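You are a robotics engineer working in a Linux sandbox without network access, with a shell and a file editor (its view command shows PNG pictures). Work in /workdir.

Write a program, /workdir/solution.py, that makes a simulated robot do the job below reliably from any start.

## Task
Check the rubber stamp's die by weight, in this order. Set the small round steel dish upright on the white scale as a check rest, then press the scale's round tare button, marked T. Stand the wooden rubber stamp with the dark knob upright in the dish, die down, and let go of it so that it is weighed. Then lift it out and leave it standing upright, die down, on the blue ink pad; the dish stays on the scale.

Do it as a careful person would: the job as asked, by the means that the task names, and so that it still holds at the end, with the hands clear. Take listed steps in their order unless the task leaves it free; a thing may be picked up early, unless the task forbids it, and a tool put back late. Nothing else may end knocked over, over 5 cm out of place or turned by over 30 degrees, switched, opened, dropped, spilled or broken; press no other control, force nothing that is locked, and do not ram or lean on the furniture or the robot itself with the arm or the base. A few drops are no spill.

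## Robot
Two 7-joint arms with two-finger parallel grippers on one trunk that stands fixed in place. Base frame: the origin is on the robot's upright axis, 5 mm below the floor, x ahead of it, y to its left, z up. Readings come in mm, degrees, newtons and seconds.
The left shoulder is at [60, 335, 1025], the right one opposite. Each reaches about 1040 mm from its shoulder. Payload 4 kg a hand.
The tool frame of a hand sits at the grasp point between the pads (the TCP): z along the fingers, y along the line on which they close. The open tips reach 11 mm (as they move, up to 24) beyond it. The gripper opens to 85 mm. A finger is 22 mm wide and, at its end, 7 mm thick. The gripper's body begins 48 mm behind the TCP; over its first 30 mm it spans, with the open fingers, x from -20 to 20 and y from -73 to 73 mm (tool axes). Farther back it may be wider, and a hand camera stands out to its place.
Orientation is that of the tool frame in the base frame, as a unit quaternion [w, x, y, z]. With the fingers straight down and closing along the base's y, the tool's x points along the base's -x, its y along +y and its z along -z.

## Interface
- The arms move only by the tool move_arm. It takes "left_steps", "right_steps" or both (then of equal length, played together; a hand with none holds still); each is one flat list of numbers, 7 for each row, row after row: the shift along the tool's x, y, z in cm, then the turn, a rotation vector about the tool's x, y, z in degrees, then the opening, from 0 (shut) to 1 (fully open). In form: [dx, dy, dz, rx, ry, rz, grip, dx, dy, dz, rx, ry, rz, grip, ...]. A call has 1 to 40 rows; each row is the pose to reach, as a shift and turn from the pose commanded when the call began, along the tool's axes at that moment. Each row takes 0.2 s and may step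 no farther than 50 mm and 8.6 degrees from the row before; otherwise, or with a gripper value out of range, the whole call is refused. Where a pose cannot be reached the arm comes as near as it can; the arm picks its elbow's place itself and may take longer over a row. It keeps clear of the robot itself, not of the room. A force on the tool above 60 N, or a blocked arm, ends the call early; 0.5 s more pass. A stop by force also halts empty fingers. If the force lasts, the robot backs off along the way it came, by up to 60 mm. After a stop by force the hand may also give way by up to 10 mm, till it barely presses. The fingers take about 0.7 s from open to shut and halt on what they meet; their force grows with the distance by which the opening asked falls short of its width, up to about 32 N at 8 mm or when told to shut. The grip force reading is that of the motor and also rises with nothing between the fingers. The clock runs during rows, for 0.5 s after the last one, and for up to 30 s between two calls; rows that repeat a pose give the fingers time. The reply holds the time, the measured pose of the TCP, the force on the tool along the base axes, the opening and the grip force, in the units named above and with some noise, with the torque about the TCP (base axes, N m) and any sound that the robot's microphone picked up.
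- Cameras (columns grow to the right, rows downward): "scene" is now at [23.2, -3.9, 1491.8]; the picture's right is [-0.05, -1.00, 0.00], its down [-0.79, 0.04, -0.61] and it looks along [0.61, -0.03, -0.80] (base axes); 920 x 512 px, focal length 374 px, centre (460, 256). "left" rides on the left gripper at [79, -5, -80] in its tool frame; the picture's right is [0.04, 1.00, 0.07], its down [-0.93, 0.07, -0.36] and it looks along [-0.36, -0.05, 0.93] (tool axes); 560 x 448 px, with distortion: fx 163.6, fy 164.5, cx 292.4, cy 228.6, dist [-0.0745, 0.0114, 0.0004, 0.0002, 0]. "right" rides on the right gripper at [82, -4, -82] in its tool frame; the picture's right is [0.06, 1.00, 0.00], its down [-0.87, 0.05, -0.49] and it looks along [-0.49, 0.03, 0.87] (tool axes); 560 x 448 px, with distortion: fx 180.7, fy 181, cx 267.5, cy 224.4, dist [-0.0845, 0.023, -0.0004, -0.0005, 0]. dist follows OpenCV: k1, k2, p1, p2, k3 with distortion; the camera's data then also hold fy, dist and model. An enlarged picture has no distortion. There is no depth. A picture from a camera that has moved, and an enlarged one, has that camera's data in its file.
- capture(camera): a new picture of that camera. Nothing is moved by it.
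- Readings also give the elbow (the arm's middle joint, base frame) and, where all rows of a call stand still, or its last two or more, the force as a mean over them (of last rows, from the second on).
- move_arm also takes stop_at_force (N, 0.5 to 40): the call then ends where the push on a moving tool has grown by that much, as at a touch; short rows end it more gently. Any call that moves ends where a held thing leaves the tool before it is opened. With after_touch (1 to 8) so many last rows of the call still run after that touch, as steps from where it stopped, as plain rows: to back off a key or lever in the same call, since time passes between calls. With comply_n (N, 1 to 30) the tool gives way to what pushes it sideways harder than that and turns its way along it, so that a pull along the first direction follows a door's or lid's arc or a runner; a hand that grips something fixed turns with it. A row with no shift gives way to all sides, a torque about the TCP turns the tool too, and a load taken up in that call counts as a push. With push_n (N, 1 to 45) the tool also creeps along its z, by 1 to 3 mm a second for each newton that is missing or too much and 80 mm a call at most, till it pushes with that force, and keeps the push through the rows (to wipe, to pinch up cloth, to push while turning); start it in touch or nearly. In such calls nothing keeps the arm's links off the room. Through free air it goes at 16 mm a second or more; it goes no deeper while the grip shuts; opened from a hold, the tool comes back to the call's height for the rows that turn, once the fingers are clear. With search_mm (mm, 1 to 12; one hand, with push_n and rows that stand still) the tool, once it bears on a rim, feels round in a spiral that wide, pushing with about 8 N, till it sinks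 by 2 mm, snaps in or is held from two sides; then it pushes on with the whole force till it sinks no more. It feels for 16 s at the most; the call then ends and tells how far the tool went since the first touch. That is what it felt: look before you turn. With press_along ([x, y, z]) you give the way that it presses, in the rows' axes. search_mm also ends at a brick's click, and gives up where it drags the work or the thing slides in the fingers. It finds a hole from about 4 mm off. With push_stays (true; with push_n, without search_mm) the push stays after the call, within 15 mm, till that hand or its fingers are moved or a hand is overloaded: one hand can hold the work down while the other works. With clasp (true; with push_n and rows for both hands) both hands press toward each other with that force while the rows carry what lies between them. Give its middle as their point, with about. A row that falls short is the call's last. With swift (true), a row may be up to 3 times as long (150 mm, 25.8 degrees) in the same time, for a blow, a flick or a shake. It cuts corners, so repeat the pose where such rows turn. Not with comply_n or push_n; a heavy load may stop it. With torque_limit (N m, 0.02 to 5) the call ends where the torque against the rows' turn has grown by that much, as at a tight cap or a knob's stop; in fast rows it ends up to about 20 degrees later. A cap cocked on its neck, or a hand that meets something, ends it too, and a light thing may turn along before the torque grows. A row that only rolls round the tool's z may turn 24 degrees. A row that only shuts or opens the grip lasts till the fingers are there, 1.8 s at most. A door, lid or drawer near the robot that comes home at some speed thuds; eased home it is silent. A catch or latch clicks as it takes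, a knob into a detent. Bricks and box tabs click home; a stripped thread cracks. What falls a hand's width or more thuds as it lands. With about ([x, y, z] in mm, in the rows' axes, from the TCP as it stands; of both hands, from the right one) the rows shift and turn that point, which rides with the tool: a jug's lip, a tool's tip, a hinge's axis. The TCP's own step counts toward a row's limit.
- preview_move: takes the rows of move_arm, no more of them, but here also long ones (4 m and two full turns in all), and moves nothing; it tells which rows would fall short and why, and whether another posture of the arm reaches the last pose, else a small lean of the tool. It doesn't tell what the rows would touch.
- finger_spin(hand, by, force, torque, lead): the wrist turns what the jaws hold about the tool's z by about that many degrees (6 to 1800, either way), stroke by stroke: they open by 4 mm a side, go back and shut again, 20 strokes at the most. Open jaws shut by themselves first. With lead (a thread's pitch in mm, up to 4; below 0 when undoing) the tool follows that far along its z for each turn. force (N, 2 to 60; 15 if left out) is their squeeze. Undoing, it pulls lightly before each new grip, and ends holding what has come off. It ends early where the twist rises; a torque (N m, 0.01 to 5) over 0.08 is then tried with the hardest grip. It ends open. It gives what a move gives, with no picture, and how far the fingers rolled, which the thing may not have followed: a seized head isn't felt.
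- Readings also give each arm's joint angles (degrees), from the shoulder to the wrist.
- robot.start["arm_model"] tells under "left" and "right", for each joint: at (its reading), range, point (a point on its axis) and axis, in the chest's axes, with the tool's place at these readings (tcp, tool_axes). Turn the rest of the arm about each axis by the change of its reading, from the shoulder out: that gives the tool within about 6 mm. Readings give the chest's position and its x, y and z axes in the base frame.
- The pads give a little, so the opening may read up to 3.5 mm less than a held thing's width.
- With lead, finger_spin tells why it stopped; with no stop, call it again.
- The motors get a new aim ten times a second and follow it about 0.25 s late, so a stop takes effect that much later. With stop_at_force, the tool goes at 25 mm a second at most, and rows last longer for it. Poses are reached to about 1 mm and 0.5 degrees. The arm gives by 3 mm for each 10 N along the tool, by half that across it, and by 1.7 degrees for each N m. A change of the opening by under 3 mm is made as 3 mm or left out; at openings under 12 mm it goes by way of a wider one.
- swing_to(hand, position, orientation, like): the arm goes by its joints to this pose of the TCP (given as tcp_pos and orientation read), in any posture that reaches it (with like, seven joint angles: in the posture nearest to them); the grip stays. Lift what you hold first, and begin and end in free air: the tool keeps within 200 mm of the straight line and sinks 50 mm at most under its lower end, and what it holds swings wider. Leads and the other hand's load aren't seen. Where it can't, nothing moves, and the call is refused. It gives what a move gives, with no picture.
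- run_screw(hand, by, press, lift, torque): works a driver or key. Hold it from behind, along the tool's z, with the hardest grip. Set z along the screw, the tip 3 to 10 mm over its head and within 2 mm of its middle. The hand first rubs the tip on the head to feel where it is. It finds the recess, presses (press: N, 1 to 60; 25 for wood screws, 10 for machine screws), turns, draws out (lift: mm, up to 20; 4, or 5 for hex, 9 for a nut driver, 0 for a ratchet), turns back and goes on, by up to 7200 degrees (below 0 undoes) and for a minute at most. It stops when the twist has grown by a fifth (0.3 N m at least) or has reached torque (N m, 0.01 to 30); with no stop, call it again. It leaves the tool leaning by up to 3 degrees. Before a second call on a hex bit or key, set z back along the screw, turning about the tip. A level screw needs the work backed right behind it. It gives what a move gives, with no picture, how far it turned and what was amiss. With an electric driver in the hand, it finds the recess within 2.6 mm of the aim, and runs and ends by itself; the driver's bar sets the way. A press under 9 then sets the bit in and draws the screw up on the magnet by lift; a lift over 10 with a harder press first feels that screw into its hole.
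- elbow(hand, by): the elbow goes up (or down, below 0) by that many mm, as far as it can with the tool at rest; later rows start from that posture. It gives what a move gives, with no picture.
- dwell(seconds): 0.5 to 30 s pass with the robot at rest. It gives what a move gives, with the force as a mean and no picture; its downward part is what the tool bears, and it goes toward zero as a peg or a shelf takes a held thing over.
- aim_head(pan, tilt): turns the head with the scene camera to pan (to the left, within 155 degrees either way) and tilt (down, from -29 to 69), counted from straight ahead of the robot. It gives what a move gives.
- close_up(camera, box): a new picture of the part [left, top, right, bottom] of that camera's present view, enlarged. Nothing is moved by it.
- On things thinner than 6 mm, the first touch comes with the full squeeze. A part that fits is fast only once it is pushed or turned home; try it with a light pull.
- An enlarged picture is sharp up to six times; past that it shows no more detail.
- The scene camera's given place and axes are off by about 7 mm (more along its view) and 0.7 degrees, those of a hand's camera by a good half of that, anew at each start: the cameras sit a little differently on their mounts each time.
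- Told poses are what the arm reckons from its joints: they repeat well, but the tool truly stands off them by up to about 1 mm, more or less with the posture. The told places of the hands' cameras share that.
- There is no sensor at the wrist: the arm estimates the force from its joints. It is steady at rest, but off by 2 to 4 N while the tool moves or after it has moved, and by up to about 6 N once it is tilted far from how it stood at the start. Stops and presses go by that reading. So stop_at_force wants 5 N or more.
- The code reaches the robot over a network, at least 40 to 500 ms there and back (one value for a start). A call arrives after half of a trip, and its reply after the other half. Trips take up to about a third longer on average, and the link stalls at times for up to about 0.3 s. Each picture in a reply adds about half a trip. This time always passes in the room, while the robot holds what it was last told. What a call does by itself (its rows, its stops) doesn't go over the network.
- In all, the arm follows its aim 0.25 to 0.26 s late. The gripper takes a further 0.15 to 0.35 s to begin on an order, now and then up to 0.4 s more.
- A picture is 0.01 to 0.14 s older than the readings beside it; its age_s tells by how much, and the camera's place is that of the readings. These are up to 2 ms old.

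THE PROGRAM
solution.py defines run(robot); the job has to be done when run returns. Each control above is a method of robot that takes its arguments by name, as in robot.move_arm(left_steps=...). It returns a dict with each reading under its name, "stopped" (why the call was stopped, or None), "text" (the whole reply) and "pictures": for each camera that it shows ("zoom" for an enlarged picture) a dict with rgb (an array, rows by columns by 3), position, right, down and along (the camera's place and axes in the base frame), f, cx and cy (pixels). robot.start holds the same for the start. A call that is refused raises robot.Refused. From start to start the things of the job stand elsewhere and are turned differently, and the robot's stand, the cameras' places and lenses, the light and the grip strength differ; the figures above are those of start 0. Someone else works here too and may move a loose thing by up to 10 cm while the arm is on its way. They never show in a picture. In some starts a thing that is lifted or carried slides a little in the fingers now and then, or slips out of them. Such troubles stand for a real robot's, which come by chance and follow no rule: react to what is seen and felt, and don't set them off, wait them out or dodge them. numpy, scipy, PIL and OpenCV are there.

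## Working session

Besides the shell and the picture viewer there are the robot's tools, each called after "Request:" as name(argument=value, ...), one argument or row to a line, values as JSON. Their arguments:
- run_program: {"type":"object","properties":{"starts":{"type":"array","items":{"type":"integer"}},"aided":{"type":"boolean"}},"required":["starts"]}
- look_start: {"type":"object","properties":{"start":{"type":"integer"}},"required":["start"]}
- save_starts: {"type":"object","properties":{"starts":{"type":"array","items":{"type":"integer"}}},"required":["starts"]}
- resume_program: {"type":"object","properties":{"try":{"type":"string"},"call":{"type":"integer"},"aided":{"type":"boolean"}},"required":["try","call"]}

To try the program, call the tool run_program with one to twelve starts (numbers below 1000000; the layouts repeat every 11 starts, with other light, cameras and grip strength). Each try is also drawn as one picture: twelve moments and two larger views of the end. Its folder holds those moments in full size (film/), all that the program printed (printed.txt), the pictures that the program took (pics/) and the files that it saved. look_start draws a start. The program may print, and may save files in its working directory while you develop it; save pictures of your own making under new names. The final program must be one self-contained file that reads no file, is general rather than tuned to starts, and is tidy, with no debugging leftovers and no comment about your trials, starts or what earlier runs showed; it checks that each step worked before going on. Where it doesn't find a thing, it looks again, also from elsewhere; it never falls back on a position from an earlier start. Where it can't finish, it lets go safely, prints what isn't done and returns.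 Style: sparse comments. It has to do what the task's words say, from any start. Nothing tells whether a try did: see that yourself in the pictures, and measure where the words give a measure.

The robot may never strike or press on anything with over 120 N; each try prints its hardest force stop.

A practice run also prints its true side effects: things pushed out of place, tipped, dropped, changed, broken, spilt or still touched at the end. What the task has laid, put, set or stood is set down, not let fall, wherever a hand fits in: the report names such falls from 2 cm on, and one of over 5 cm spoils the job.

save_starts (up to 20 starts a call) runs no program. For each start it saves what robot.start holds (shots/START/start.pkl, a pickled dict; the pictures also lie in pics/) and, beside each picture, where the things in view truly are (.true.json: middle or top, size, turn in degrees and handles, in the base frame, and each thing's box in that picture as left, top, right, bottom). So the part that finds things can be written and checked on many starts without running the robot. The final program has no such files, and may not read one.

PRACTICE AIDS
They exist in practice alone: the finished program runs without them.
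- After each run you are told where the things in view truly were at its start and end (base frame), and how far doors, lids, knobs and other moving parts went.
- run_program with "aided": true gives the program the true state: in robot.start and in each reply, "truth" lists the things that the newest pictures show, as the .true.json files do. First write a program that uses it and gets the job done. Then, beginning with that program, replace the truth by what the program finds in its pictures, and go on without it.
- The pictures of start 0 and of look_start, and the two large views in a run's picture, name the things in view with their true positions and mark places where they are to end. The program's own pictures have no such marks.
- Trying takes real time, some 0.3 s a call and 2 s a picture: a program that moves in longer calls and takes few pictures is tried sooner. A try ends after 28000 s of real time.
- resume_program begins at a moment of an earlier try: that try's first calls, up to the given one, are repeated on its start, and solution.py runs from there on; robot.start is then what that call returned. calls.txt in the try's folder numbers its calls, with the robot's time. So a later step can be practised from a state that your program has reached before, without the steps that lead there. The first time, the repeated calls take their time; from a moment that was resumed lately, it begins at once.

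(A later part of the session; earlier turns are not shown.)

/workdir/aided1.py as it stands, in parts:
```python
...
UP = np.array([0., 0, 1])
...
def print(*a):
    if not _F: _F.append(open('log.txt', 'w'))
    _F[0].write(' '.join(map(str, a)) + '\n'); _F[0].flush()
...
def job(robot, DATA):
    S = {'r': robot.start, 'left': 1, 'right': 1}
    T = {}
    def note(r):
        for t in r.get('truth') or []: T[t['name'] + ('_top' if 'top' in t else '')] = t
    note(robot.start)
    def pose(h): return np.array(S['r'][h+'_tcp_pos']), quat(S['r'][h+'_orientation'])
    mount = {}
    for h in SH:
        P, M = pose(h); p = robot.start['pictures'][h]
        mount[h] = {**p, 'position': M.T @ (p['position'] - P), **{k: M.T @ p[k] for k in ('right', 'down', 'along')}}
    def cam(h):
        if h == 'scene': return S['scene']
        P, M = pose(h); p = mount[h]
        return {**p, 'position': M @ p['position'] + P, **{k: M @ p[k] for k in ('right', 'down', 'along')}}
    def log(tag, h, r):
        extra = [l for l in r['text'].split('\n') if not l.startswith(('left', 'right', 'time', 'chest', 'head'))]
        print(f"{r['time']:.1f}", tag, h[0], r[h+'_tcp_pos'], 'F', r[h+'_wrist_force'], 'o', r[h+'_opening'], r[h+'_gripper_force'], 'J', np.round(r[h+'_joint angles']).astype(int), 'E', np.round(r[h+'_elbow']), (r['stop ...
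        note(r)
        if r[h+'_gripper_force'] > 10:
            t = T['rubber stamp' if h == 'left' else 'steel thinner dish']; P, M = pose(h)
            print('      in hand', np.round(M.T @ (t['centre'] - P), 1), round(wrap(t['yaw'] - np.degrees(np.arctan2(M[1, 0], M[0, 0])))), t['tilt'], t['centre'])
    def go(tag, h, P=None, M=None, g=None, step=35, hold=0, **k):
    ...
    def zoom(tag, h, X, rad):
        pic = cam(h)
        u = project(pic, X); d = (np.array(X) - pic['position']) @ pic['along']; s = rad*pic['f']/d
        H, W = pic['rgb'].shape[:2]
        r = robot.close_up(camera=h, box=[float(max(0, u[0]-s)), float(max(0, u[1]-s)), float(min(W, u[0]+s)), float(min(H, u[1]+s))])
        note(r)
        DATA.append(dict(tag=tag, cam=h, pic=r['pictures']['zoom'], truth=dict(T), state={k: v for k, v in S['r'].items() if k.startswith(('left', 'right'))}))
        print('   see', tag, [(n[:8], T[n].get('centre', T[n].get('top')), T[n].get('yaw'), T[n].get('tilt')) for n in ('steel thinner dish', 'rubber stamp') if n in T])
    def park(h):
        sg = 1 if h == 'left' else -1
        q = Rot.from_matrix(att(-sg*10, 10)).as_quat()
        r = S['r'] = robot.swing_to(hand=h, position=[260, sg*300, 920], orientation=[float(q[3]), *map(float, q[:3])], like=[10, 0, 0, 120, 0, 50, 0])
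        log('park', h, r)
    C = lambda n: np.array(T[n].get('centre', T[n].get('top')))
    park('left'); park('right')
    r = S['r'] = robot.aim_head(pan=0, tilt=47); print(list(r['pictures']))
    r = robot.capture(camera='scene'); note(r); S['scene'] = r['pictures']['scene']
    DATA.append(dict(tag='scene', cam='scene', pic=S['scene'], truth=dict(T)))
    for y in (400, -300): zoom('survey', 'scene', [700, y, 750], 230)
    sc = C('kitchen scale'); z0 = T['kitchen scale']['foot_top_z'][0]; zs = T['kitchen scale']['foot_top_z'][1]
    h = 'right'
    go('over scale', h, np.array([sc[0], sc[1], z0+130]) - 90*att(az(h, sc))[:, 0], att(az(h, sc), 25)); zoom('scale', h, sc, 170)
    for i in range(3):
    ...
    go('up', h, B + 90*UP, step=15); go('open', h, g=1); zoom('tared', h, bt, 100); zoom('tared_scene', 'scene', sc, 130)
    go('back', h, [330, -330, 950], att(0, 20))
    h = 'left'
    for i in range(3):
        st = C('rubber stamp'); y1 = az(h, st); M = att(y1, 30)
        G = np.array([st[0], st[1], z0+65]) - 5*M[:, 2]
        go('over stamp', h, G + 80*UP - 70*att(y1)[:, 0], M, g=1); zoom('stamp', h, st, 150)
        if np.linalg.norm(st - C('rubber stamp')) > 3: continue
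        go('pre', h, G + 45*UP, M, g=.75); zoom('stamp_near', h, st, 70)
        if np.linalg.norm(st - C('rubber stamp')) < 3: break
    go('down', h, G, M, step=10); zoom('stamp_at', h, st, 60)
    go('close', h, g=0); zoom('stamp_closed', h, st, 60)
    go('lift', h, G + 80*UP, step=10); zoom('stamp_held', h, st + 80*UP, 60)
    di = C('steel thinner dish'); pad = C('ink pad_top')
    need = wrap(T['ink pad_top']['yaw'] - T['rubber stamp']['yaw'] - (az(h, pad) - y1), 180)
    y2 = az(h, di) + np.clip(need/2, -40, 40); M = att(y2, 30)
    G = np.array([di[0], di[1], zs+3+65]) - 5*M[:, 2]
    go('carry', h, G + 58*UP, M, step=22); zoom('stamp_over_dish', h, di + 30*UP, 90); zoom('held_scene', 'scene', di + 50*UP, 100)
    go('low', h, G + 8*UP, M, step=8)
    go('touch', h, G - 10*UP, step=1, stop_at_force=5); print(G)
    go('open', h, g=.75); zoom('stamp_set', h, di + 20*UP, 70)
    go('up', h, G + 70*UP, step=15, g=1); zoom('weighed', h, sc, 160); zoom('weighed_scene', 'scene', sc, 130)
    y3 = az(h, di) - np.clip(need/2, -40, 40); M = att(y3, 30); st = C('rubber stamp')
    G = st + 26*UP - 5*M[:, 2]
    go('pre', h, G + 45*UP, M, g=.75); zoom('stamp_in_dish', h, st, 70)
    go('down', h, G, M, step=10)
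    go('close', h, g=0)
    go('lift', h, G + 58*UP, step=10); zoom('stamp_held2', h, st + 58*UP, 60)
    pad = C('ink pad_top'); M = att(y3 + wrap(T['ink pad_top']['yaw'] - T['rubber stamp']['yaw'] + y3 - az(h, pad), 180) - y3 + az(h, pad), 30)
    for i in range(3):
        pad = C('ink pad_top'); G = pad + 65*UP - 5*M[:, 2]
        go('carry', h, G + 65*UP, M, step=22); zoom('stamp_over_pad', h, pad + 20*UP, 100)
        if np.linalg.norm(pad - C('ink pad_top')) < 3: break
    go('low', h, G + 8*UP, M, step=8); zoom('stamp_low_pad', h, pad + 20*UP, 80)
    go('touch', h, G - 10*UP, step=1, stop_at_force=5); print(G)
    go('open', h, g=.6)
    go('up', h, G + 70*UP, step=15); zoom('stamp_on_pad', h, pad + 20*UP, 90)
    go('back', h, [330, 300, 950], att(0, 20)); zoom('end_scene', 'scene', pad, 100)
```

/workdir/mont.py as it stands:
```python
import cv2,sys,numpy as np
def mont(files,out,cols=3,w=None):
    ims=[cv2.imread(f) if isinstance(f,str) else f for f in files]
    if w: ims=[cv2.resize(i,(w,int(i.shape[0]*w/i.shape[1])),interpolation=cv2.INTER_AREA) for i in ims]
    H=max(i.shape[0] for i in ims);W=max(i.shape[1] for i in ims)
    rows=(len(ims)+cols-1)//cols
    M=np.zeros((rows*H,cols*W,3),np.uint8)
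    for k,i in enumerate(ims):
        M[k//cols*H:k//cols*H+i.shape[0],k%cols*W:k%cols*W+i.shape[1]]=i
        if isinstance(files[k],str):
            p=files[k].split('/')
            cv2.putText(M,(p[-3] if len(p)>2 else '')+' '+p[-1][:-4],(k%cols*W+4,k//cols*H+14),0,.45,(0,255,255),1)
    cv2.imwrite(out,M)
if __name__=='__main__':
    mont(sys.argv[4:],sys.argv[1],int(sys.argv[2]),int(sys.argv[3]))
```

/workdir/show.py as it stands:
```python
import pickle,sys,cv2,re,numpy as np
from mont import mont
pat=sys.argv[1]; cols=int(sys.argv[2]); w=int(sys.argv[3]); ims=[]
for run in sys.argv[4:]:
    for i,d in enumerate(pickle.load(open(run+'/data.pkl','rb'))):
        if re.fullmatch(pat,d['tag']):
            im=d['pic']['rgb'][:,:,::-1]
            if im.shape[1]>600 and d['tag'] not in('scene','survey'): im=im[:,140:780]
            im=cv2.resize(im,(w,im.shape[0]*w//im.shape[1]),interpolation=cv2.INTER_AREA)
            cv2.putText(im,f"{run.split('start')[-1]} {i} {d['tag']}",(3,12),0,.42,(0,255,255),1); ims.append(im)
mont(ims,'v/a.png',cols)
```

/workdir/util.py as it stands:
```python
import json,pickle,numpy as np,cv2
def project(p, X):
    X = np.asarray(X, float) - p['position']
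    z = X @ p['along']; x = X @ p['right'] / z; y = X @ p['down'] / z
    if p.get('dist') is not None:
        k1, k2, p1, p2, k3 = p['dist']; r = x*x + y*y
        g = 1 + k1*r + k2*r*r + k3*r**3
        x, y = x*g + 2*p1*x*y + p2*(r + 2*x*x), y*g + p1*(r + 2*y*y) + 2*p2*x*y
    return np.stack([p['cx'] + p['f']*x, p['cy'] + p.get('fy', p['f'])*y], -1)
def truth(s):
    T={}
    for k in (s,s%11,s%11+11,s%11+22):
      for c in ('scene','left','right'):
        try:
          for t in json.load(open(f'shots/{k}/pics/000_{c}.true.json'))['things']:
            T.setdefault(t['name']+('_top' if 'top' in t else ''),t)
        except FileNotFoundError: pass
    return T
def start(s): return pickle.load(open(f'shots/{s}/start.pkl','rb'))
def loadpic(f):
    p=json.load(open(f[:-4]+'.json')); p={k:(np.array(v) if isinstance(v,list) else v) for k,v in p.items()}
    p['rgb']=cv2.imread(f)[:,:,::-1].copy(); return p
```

View /workdir/v/a.png

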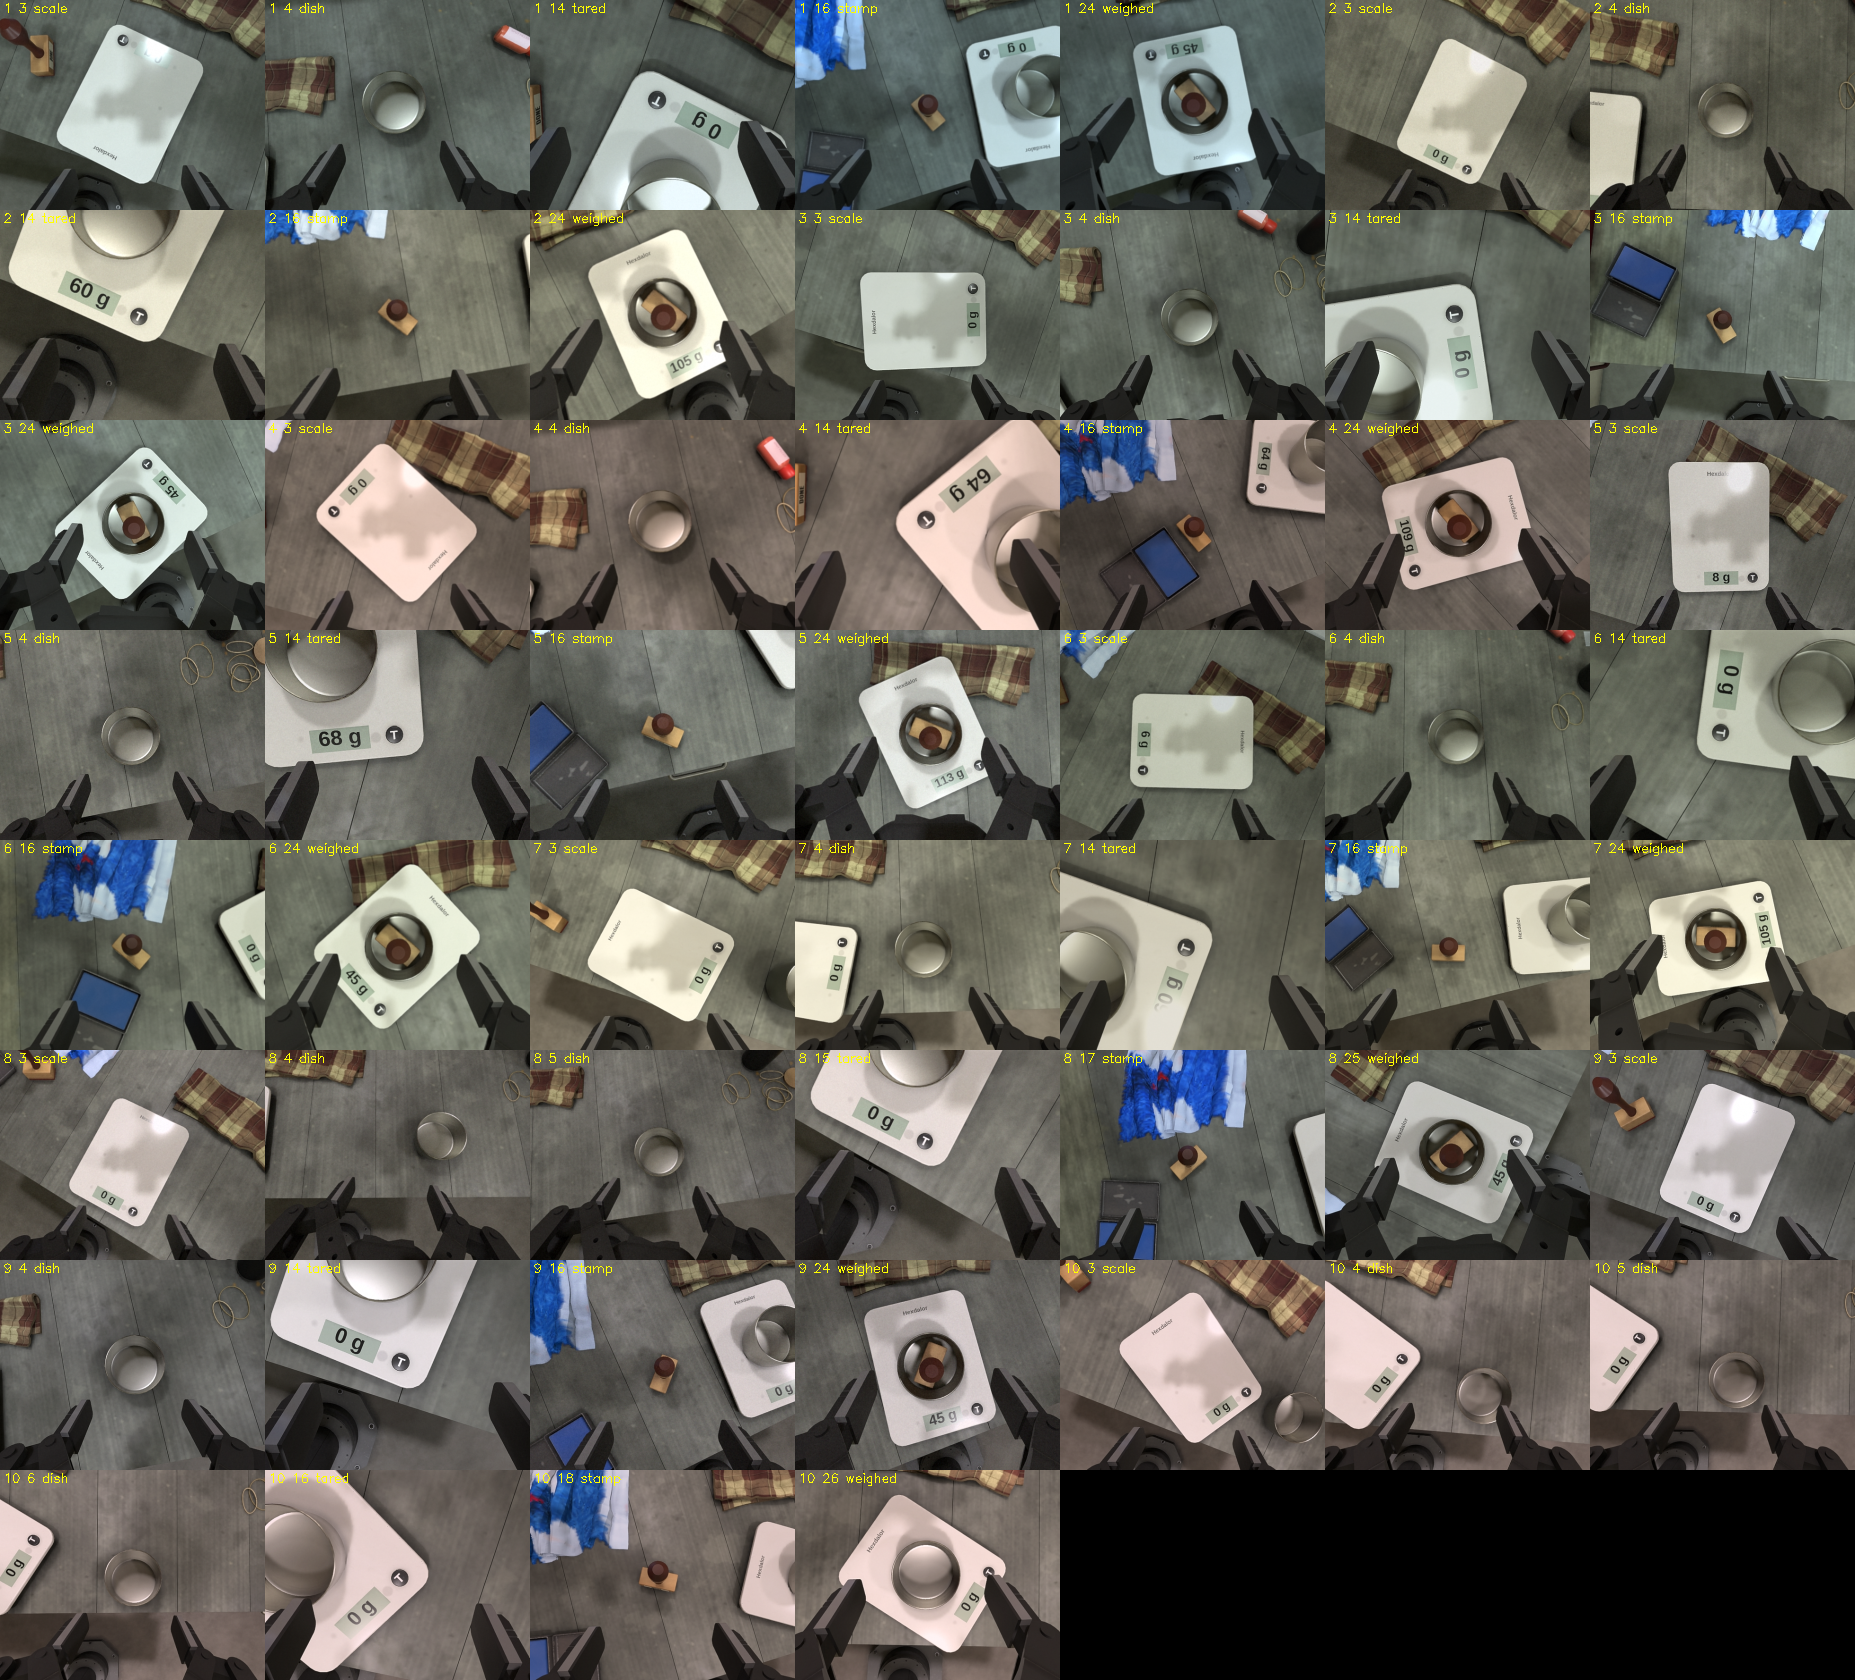

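```bash
cd /workdir; grep -E 'press r' runs/005_start*/log.txt | sed -E 's/J \[[^]]*\] E \[[^]]*\]//' | cut -c6-125; grep -E " 6[4-9]\.[0-9] s" runs/005_start10/calls.txt
python3 - <<'E'
s=open('aided1.py').read()
i=s.index("    park('left'); park('right')")
s=s[:i]+'''    h = 'left'; G = pose(h)[0]
    go('close', h, g=0)
    for k in range(1, 21):
        go('lift', h, G + min(k, 10)*8*UP + max(0, k-10)*np.array([0, -5, 0]), step=10)
        if S['r']['left_opening'] < 10: break
    for k in range(3):
        r = robot.dwell(seconds=0.5); note(r); print(T['rubber stamp'])
    go('open', h, g=1); zoom('fallen', h, C('rubber stamp'), 100)
'''
s=s.replace("    note(robot.start)\n","    note(robot.start)\n    S['r'] = robot.dwell(seconds=0.5); pics = {}\n    for c in ('left', 'right', 'scene'):\n        r = robot.capture(camera=c); note(r); pics.update(r['pictures'])\n").replace("robot.start['pictures'][h]","pics[h]")
open('solution.py','w').write(s)
E
```

```text
005_start1/log.txt:56.0 press r [735.3, -155.0, 802.2] F [0.0, -1.5, -0.2] o 0.0 56.3  stopped in row 19 (right hand): t
005_start10/log.txt:50.7 press r [695.6, -125.6, 801.4] F [-0.7, -0.8, 3.3] o 0.0 53.8  stopped in row 17 (right hand): 
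005_start2/log.txt:48.7 press r [604.9, -102.8, 788.1] F [0.7, 0.2, 2.2] o 0.0 23.5  stopped in row 13 (right hand): the
005_start3/log.txt:54.6 press r [742.5, -78.0, 803.7] F [-1.4, -0.4, 3.3] o 0.0 51.0  stopped in row 18 (right hand): th
005_start4/log.txt:57.1 press r [689.0, 74.3, 803.6] F [0.9, -1.4, 0.3] o 0.0 51.1  stopped in row 16 (right hand): the 
005_start5/log.txt:51.3 press r [738.4, -94.5, 794.0] F [-1.1, -0.6, 2.4] o 0.0 55.4  stopped in row 19 (right hand): th
005_start6/log.txt:60.8 press r [689.1, 77.3, 792.3] F [0.9, 2.0, 0.7] o 0.0 50.8  stopped in row 18 (right hand): the f
005_start7/log.txt:46.2 press r [716.7, -154.1, 787.3] F [-0.1, 0.0, 1.1] o 0.0 52.4  stopped in row 16 (right hand): th
005_start8/log.txt:62.2 press r [584.5, -78.0, 804.6] F [-0.3, 1.0, 2.8] o 0.0 88.0  stopped in row 18 (right hand): the
005_start9/log.txt:50.1 press r [565.2, -155.2, 804.3] F [-1.7, 0.6, 5.3] o 0.0 36.0  stopped in row 17 (right hand): th
46 64.8 s move_arm
47 64.9 s close_up
48 66.8 s move_arm
49 66.9 s close_up
50 69.4 s move_arm
51 69.5 s close_up
```

Request:
resume_program(
  try="runs/005_start10",
  call=47,
  aided=true,
)

```text
start 10: the program ran to its end; ended at 80 s after 18 calls; force stops 0; side effects: stamp tipped; picture: runs/006_start10/film.png
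truly, at the start (base frame, mm): steel thinner dish middle [697.0, -225.0, 776.0], turned -170.0 degrees; kitchen scale middle [681.0, -25.0, 765.0], turned -25.0 degrees; kitchen scale tare button middle [695.0, -126.0, 775.0], slid to -0.0 (shut 0.0, open 2.0); rubber stamp middle [727.0, 234.0, 795.0], turned -112.0 degrees; ink pad top [614.0, 465.0, 770.0], turned 176.0 degrees
truly, at the end (base frame, mm): steel thinner dish middle [682.0, -28.0, 794.0], turned -144.0 degrees; kitchen scale middle [681.0, -25.0, 765.0], turned -25.0 degrees; rubber stamp middle [667.0, 285.0, 771.0], turned -129.0 degrees; ink pad top [614.0, 465.0, 770.0], turned 176.0 degrees; ink pad middle [611.0, 430.0, 764.0], turned 176.0 degrees; left bench drawer middle [715.0, 180.0, 602.0], slid to 0.0 (shut 0.0, open 320.0); blue and white rag middle [960.0, 358.0, 764.0], its own corners [[791.0, 511.0, 757.0], [792.0, 279.0, 757.0], [1078.0, 236.0, 757.0], [1092.0, 410.0, 757.0]], 52% lying open; checked cloth middle [890.0, -35.0, 758.0], its own corners [[838.0, 92.0, 759.0], [855.0, -176.0, 758.0], [828.0, -151.0, 760.0], [859.0, 108.0, 760.0]], 50% lying open
truly, parts that move: kitchen scale tare button slides from 0 (shut) to 2 (open) mm: -0 at the start, -0 to 1.5 on the way, -0 at the end; left bench drawer slides from 0 (shut) to 320 (open) mm: 0 at the start, 0 to 0 on the way, 0 at the end
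```

```bash
cd /workdir; d=$(ls -dt runs/* | head -1); echo $d; sed -E 's/J \[[^]]*\] E \[[^]]*\]//; s/F \[[^]]*\]//' $d/log.txt | cut -c1-170
```

```text
runs/006_start10
68.4 close l [723.7, 234.6, 826.1]  o 27.7 63.9   
      in hand [-12.7   0.2  28.6] -103 0 [727.0, 234.0, 795.0]
69.2 lift l [724.2, 234.1, 833.9]  o 27.7 64.2   
      in hand [-12.2  -0.4  28.7] -103 0 [728.0, 234.0, 803.0]
70.0 lift l [723.4, 234.7, 841.6]  o 27.7 63.8   
      in hand [-12.7   0.3  29.2] -103 0 [727.0, 234.0, 810.0]
70.9 lift l [723.1, 235.2, 849.9]  o 27.7 64.0   
      in hand [-12.1  -0.3  28.7] -103 0 [727.0, 235.0, 819.0]
71.7 lift l [724.0, 234.6, 858.3]  o 27.7 63.9   
      in hand [-13.    0.2  28.6] -103 0 [727.0, 234.0, 827.0]
72.5 lift l [723.9, 234.4, 865.7]  o 27.7 63.6   
      in hand [-12.7   0.   28.1] -103 0 [727.0, 234.0, 835.0]
73.4 lift l [723.6, 234.2, 875.0]  o 27.7 63.7   
      in hand [-12.6  -0.2  28.5] -103 0 [727.0, 234.0, 844.0]
74.2 lift l [723.1, 234.2, 881.9]  o 27.7 63.1   
      in hand [-12.1  -0.3  28.7] -103 0 [727.0, 234.0, 851.0]
75.0 lift l [723.7, 235.5, 889.1]  o 0.0 39.4  stopped in row 1 (left hand): the held thing left the tool; the commanded pose is now the  
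      in hand [-114.1  -40.1   70.7] -120 91 [667.0, 285.0, 771.0]
{'name': 'rubber stamp', 'centre': [667.0, 285.0, 771.0], 'size': [62.0, 30.0, 78.0], 'yaw': -129.0, 'tilt': 91, 'foot_top_z': [755.0, 786.0]}
{'name': 'rubber stamp', 'centre': [667.0, 285.0, 771.0], 'size': [62.0, 30.0, 78.0], 'yaw': -129.0, 'tilt': 91, 'foot_top_z': [755.0, 786.0]}
{'name': 'rubber stamp', 'centre': [667.0, 285.0, 771.0], 'size': [62.0, 30.0, 78.0], 'yaw': -129.0, 'tilt': 91, 'foot_top_z': [755.0, 786.0]}
80.0 open l [723.7, 235.4, 889.2]  o 85.1 0.1   
   see fallen [('steel th', [682.0, -28.0, 794.0], -144.0, 0), ('rubber s', [667.0, 285.0, 771.0], -129.0, 91)]
```

```bash
cd /workdir; cat > t1.py <<'E'
from util import *
from mont import mont
from scipy.optimize import minimize
from scipy.spatial.transform import Rotation as Rot
ps=[loadpic(f'runs/003_start0/pics/{n}_zoom.png') for n in ('007','011','001')]
def masks(p):
    L=np.log(cv2.GaussianBlur(p['rgb'].astype(np.float32),(0,0),1)+6); a=L[...,0]-L[...,1]; b=L[...,1]-L[...,2]
    a-=np.median(a); b-=np.median(b)
    return (a>.2)&(b<.75*a), (b>.2)&(b>=.75*a)
Ms=[masks(p) for p in ps]
t=np.linspace(0,2*np.pi,32,endpoint=False)
def draw(p,o,yaw,prof,box):
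    R=Rot.from_euler('z',yaw,degrees=True).as_matrix(); im=np.zeros(p['rgb'].shape[:2],np.uint8)
    def hull(X,v): cv2.fillConvexPoly(im,cv2.convexHull(np.round((project(p,X@R.T+o)-.5)*16).astype(np.int32)),v,shift=4)
    l,w,h,d=box
    hull(np.array([[x*(l-1),y*(w-1),z] for x in(-1,1) for y in(-1,1) for z in (0,d)]),1)
    hull(np.array([[x*l,y*w,z] for x in(-1,1) for y in(-1,1) for z in (d,h)]),2)
    C=[np.c_[r*np.cos(t),r*np.sin(t),z+0*t] for z,r in prof]
    for a,b in zip(C,C[1:]): hull(np.r_[a,b],1)
    return im
x0=np.array([0,0,0,0,0,0,0,0,100, 31,15,20,3, 8.5,30,6,44,6,55,13,68,13.5,7.])
def un(x):
    prof=[(x[11],x[13]),(x[14],x[15]),(x[16],x[17]),(x[18],x[19]),(x[20],x[21]),(78,x[22])]
    os=[np.array([574,107,755])+x[0]*p['right']+x[1]*p['down']+x[2]*p['along'] for p in ps]
    os[1]=os[1]+x[6]*ps[1]['right']+x[7]*ps[1]['down']
    os[2]=np.array([574,107,755])+x[3]*ps[2]['right']+x[4]*ps[2]['down']
    return [draw(p,o,x[8],prof,[31,15,x[11],x[12]]) for p,o in zip(ps,os)]
def f(x): return sum(((im==1)^m[0]).sum()+((im==2)^m[1]).sum() for im,m in zip(un(x),Ms))
x=x0.copy();best=f(x)
for st in (2,1,1,.5,.5,.25,.25):
  for rep in range(4):
    for i in range(len(x)):
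        for s in (st,-st):
            while True:
                y=x.copy();y[i]+=s;v=f(y)
                if v<best: x,best=y,v
                else: break
print(np.round(x,2),best)
out=[]
for p,im in zip(ps,un(x)):
    o=p['rgb'][:,:,::-1].copy(); o[cv2.Canny(im*100,50,50)>0]=(0,255,0); out.append(o[:445,-560:] if o.shape[1]==560 else o[50:495,200:760])
mont(out,'v/a.png',3)
E
python3 t1.py; python3 show.py 'survey' 4 460 runs/005_start{1,2,3,4,5,6,7,8}; cp v/a.png v/b.png; python3 t1.py >/dev/null
```

```text
[ -0.5    2.     4.75  13.25  13.     0.    -0.25   0.   100.    31.
  15.    15.5    4.     7.25  30.     5.5   46.25   6.    60.5   13.
  69.75  13.75   6.5 ] 15421
```

View /workdir/v/a.png

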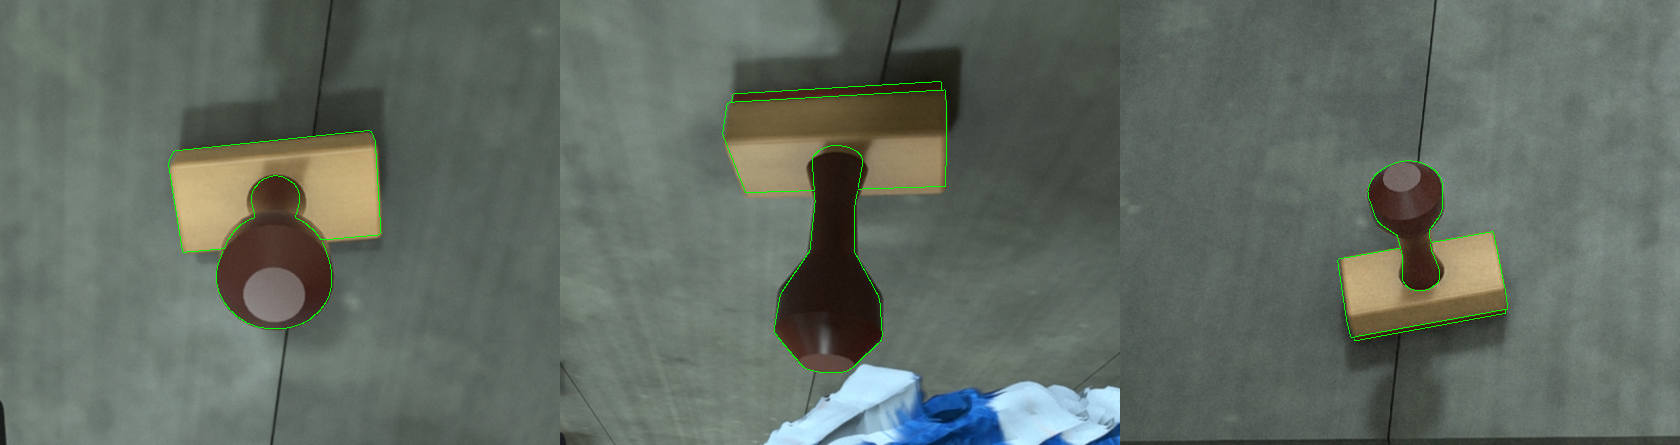

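View /workdir/v/b.png

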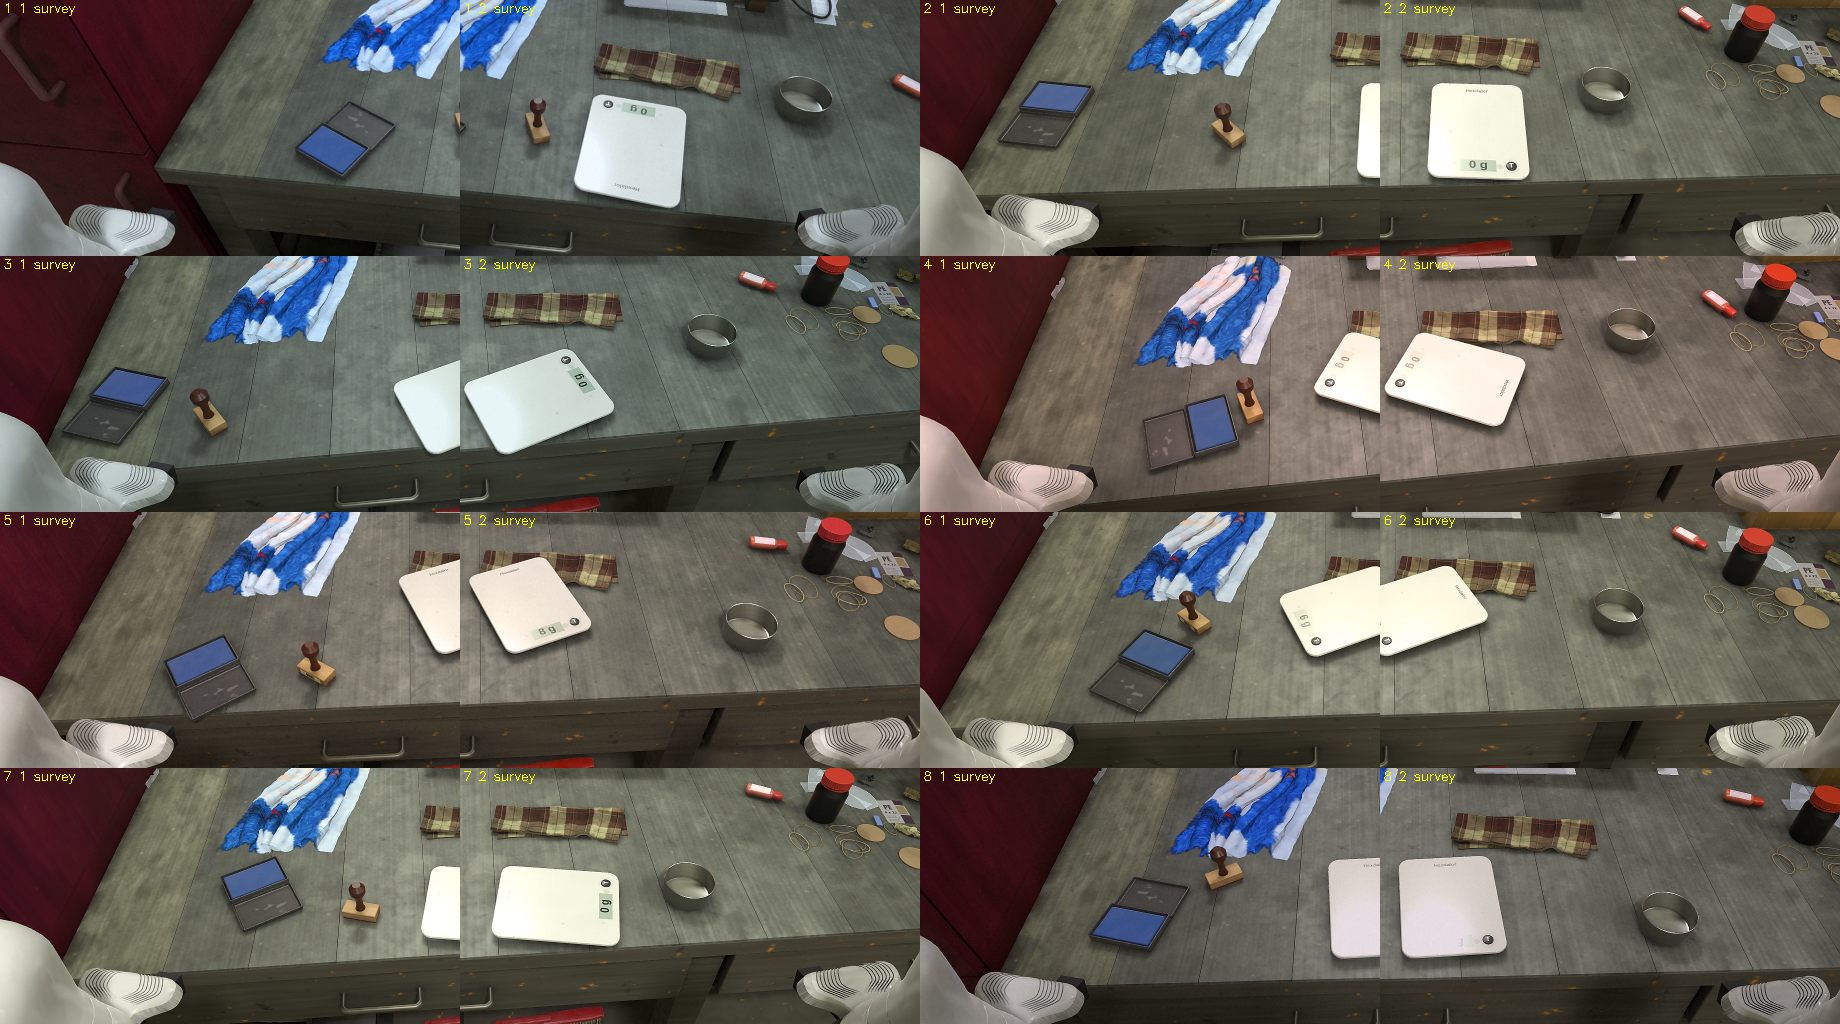

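```bash
cd /workdir; cat > t2.py <<'E'
from util import *
from mont import mont
from scipy.spatial.transform import Rotation as Rot
ims=[]
for s in (1,2,3,4,5):
    D=pickle.load(open(f'runs/005_start{s}/data.pkl','rb'))
    for d in D:
        if d['tag'] in ('stamp_in_dish','weighed','stamp_near'):
            h=d['cam'];p=d['pic'];st=d['state'];q=st[h+'_orientation'];M=Rot.from_quat([*q[1:],q[0]]).as_matrix();P=np.array(st[h+'_tcp_pos'])
            Z,Y=np.meshgrid(np.arange(35,-15,-.2),np.arange(-62,62,.2),indexing='ij')
            u=(project(p,np.stack([Y*0+11,Y,Z],-1)@M.T+P)-.5).astype(np.float32)
            im=cv2.remap(p['rgb'][:,:,::-1].copy(),u[...,0],u[...,1],1)
            w=st[h+'_opening']/2
            for y in (-w,w,-w-7,w+7):
                for z in (0,10,20): cv2.circle(im,(int((y+62)*5),int((35-z)*5)),1,(0,0,255),-1)
            cv2.putText(im,f'{s} {2*w}',(280,20),0,.5,(0,255,255)); ims.append(im)
mont(ims,'v/a.png',3)
E
python3 t2.py
```

```text
(no output)
```

View /workdir/v/a.png

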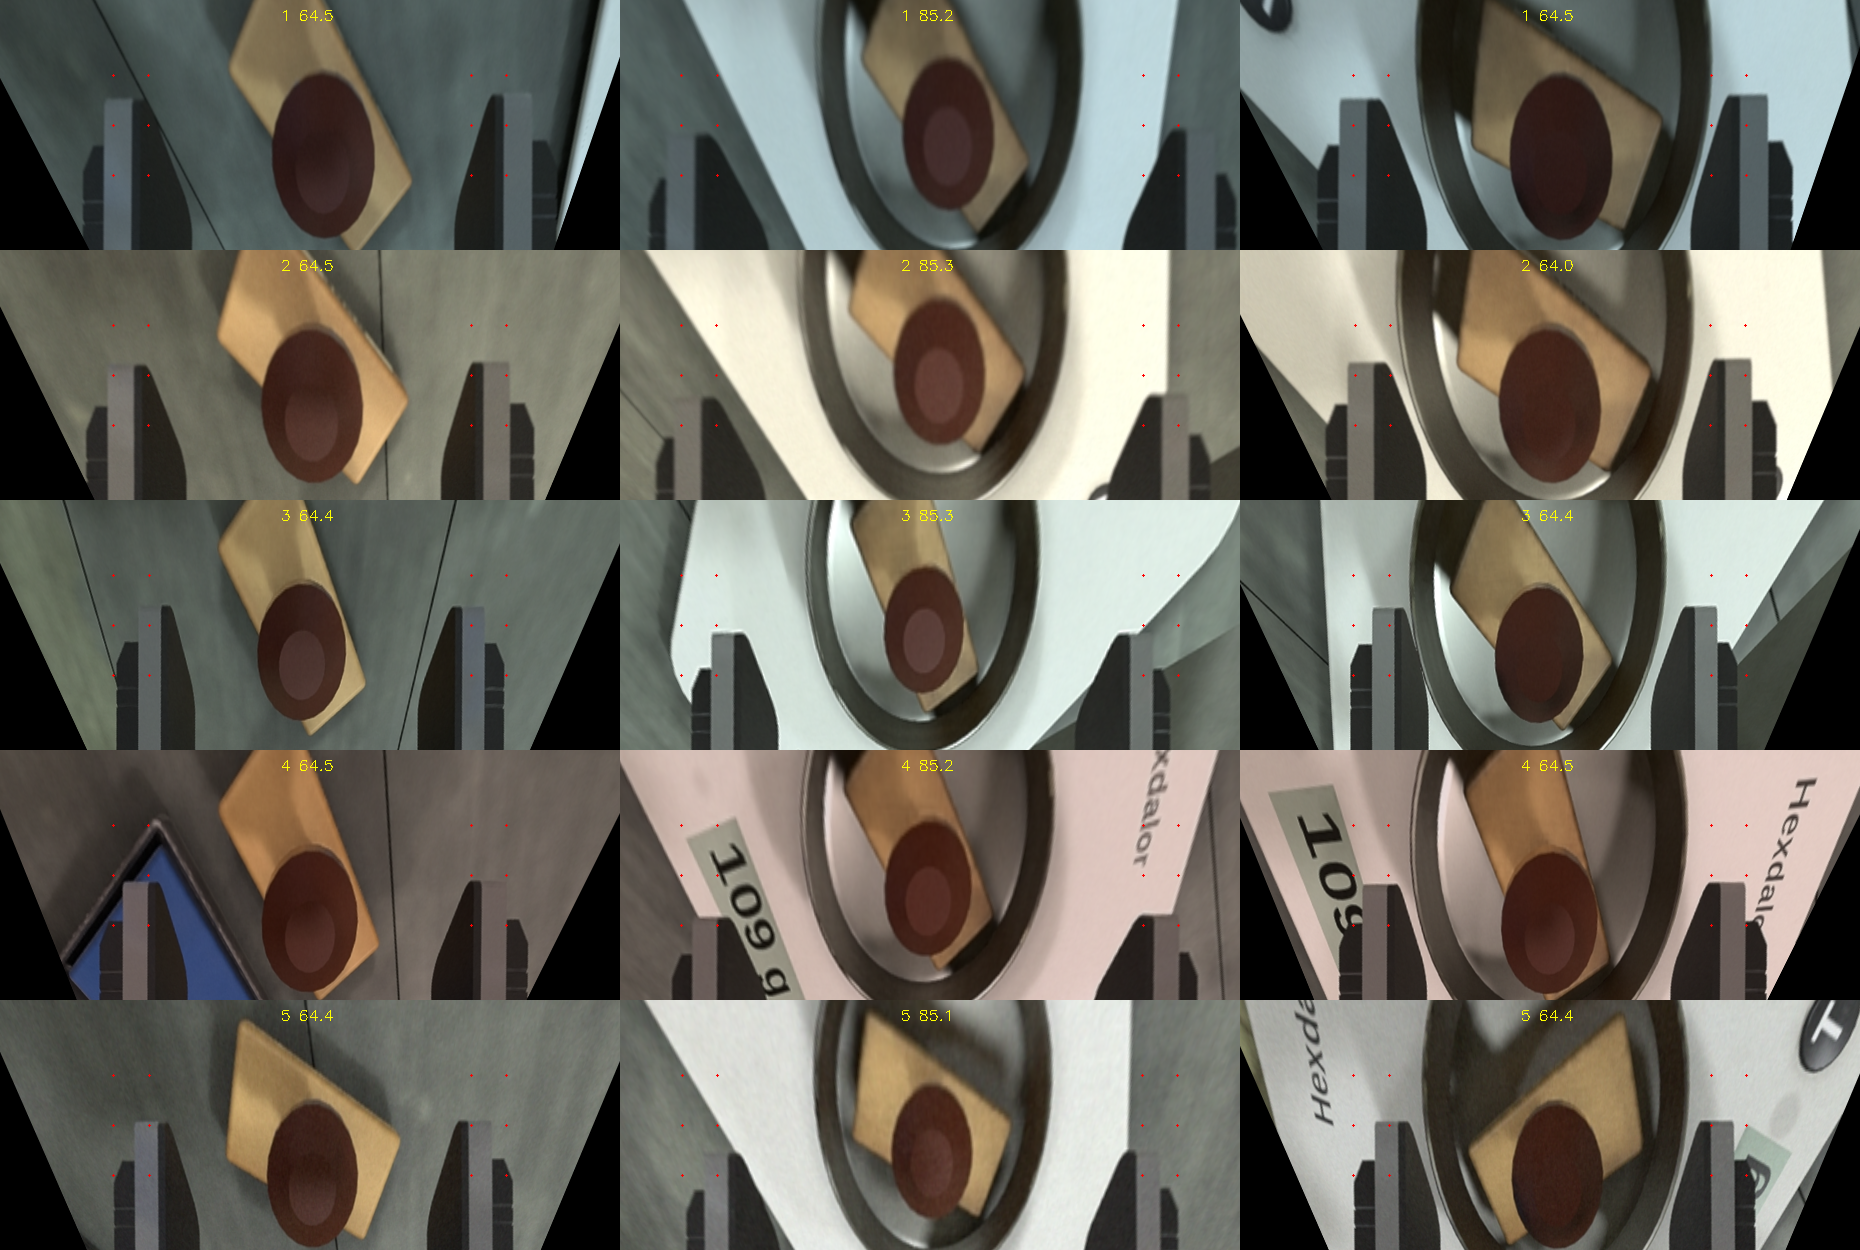

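```bash
cd /workdir; grep 'see dish' runs/005_start10/log.txt | head -4 | cut -c1-80; cat > t3.py <<'E'
from util import *
from mont import mont
ims=[]
W=np.zeros((700,900,3),np.uint8)+255
for s in range(1,11):
    D=pickle.load(open(f'runs/005_start{s}/data.pkl','rb'))
    for d in D:
        if d['tag'] in ('survey','stamp','weighed','scale'):
            rgb=d['pic']['rgb']; L=np.log(cv2.GaussianBlur(rgb.astype(np.float32),(0,0),1.)+6)
            a=L[...,0]-L[...,1]; b=L[...,1]-L[...,2]
            m=(L[...,1]>np.log(55))&(np.hypot(a,b)<.35)
            a-=np.median(a[m]); b-=np.median(b[m])
            g=np.hypot(*np.gradient(a))+np.hypot(*np.gradient(b))
            k=(g<.015)&(np.hypot(a,b)>.06)&(np.random.rand(*a.shape)<.15)
            x=np.clip(450+a[k]*350,0,899).astype(int); y=np.clip(350-b[k]*350,0,699).astype(int)
            ims.append(np.c_[y,x,rgb[k][:,::-1]])
P=np.vstack(ims); np.random.shuffle(P); W[P[:,0],P[:,1]]=P[:,2:]
for v in np.arange(-1.2,1.21,.2):
    cv2.line(W,(int(450+v*350),0),(int(450+v*350),699),(200,200,200)); cv2.line(W,(0,int(350-v*350)),(899,int(350-v*350)),(200,200,200))
    cv2.putText(W,f'{v:.1f}',(int(450+v*350),690),0,.4,(0,0,0)); cv2.putText(W,f'{v:.1f}',(2,int(350-v*350)),0,.4,(0,0,0))
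cv2.imwrite('v/a.png',W)
from scipy.spatial.transform import Rotation as Rot
for s in range(1,11):
    D=pickle.load(open(f'runs/005_start{s}/data.pkl','rb'));o=[]
    for d in D:
        if d['tag'] in ('stamp','weighed','end_scene') and d['truth']['rubber stamp']['tilt']<5:
            rgb=d['pic']['rgb']; L=np.log(cv2.GaussianBlur(rgb.astype(np.float32),(0,0),1.)+6)
            a=L[...,0]-L[...,1]; b=L[...,1]-L[...,2]
            m=(L[...,1]>np.log(55))&(np.hypot(a,b)<.35)
            a-=np.median(a[m]); b-=np.median(b[m]); t=d['truth']['rubber stamp'];R=Rot.from_euler('z',t['yaw'],degrees=True).as_matrix()
            u=project(d['pic'],t['centre']).astype(int); r=int(45*d['pic']['f']/np.linalg.norm(t['centre']-d['pic']['position']))
            A=a[max(0,u[1]-r):u[1]+r,u[0]-r:u[0]+r];B=b[max(0,u[1]-r):u[1]+r,u[0]-r:u[0]+r]
            k=(A>.2)&(B<.6*A); w=(B>.2)&(B>.8*A)
            o.append('k %.2f %.2f w %.2f %.2f'%(np.median(A[k]),np.median(B[k]),np.median(A[w]),np.median(B[w])))
    print(s,' | '.join(o))
E
python3 t3.py
```

```text
   see dish [('steel th', [663.0, -275.0, 776.0], -169.0, 0), ('rubber s', [727.
   see dish [('steel th', [647.0, -298.0, 776.0], -169.0, 0), ('rubber s', [727.
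   see dish [('steel th', [647.0, -298.0, 776.0], -169.0, 0), ('rubber s', [727.
   see dish_near [('steel th', [647.0, -298.0, 776.0], -169.0, 0), ('rubber s', 
1 k 0.45 0.05 w 0.25 0.27 | k 0.53 0.08 w 0.23 0.25 | k 0.52 0.04 w 0.24 0.27
2 k 0.38 0.07 w 0.21 0.23 | k 0.45 0.11 w 0.22 0.23 | k 0.47 0.11 w 0.21 0.27
3 k 0.40 0.09 w 0.21 0.25 | k 0.48 0.13 w 0.20 0.26 | k 0.50 0.14 w 0.22 0.30
4 k 0.46 0.14 w 0.22 0.32 | k 0.52 0.18 w 0.21 0.29 | k 0.44 0.11 w 0.21 0.31
5 k 0.44 0.12 w 0.21 0.31 | k 0.50 0.19 w 0.20 0.28 | k 0.53 0.18 w 0.21 0.34
6 k 0.35 0.07 w 0.19 0.29 | k 0.45 0.17 w 0.18 0.28 | k 0.46 0.13 w 0.19 0.30
7 k 0.44 0.09 w 0.20 0.25 | k 0.47 0.12 w 0.20 0.24 | k 0.49 0.09 w 0.21 0.27
8 k 0.38 0.05 w 0.22 0.26 | k 0.52 0.17 w 0.20 0.26 | k 0.52 0.13 w 0.22 0.30
9 k 0.45 0.09 w 0.22 0.26 | k 0.51 0.12 w 0.20 0.24 | k 0.45 0.08 w 0.22 0.26
10 k 0.38 0.07 w 0.21 0.26
```

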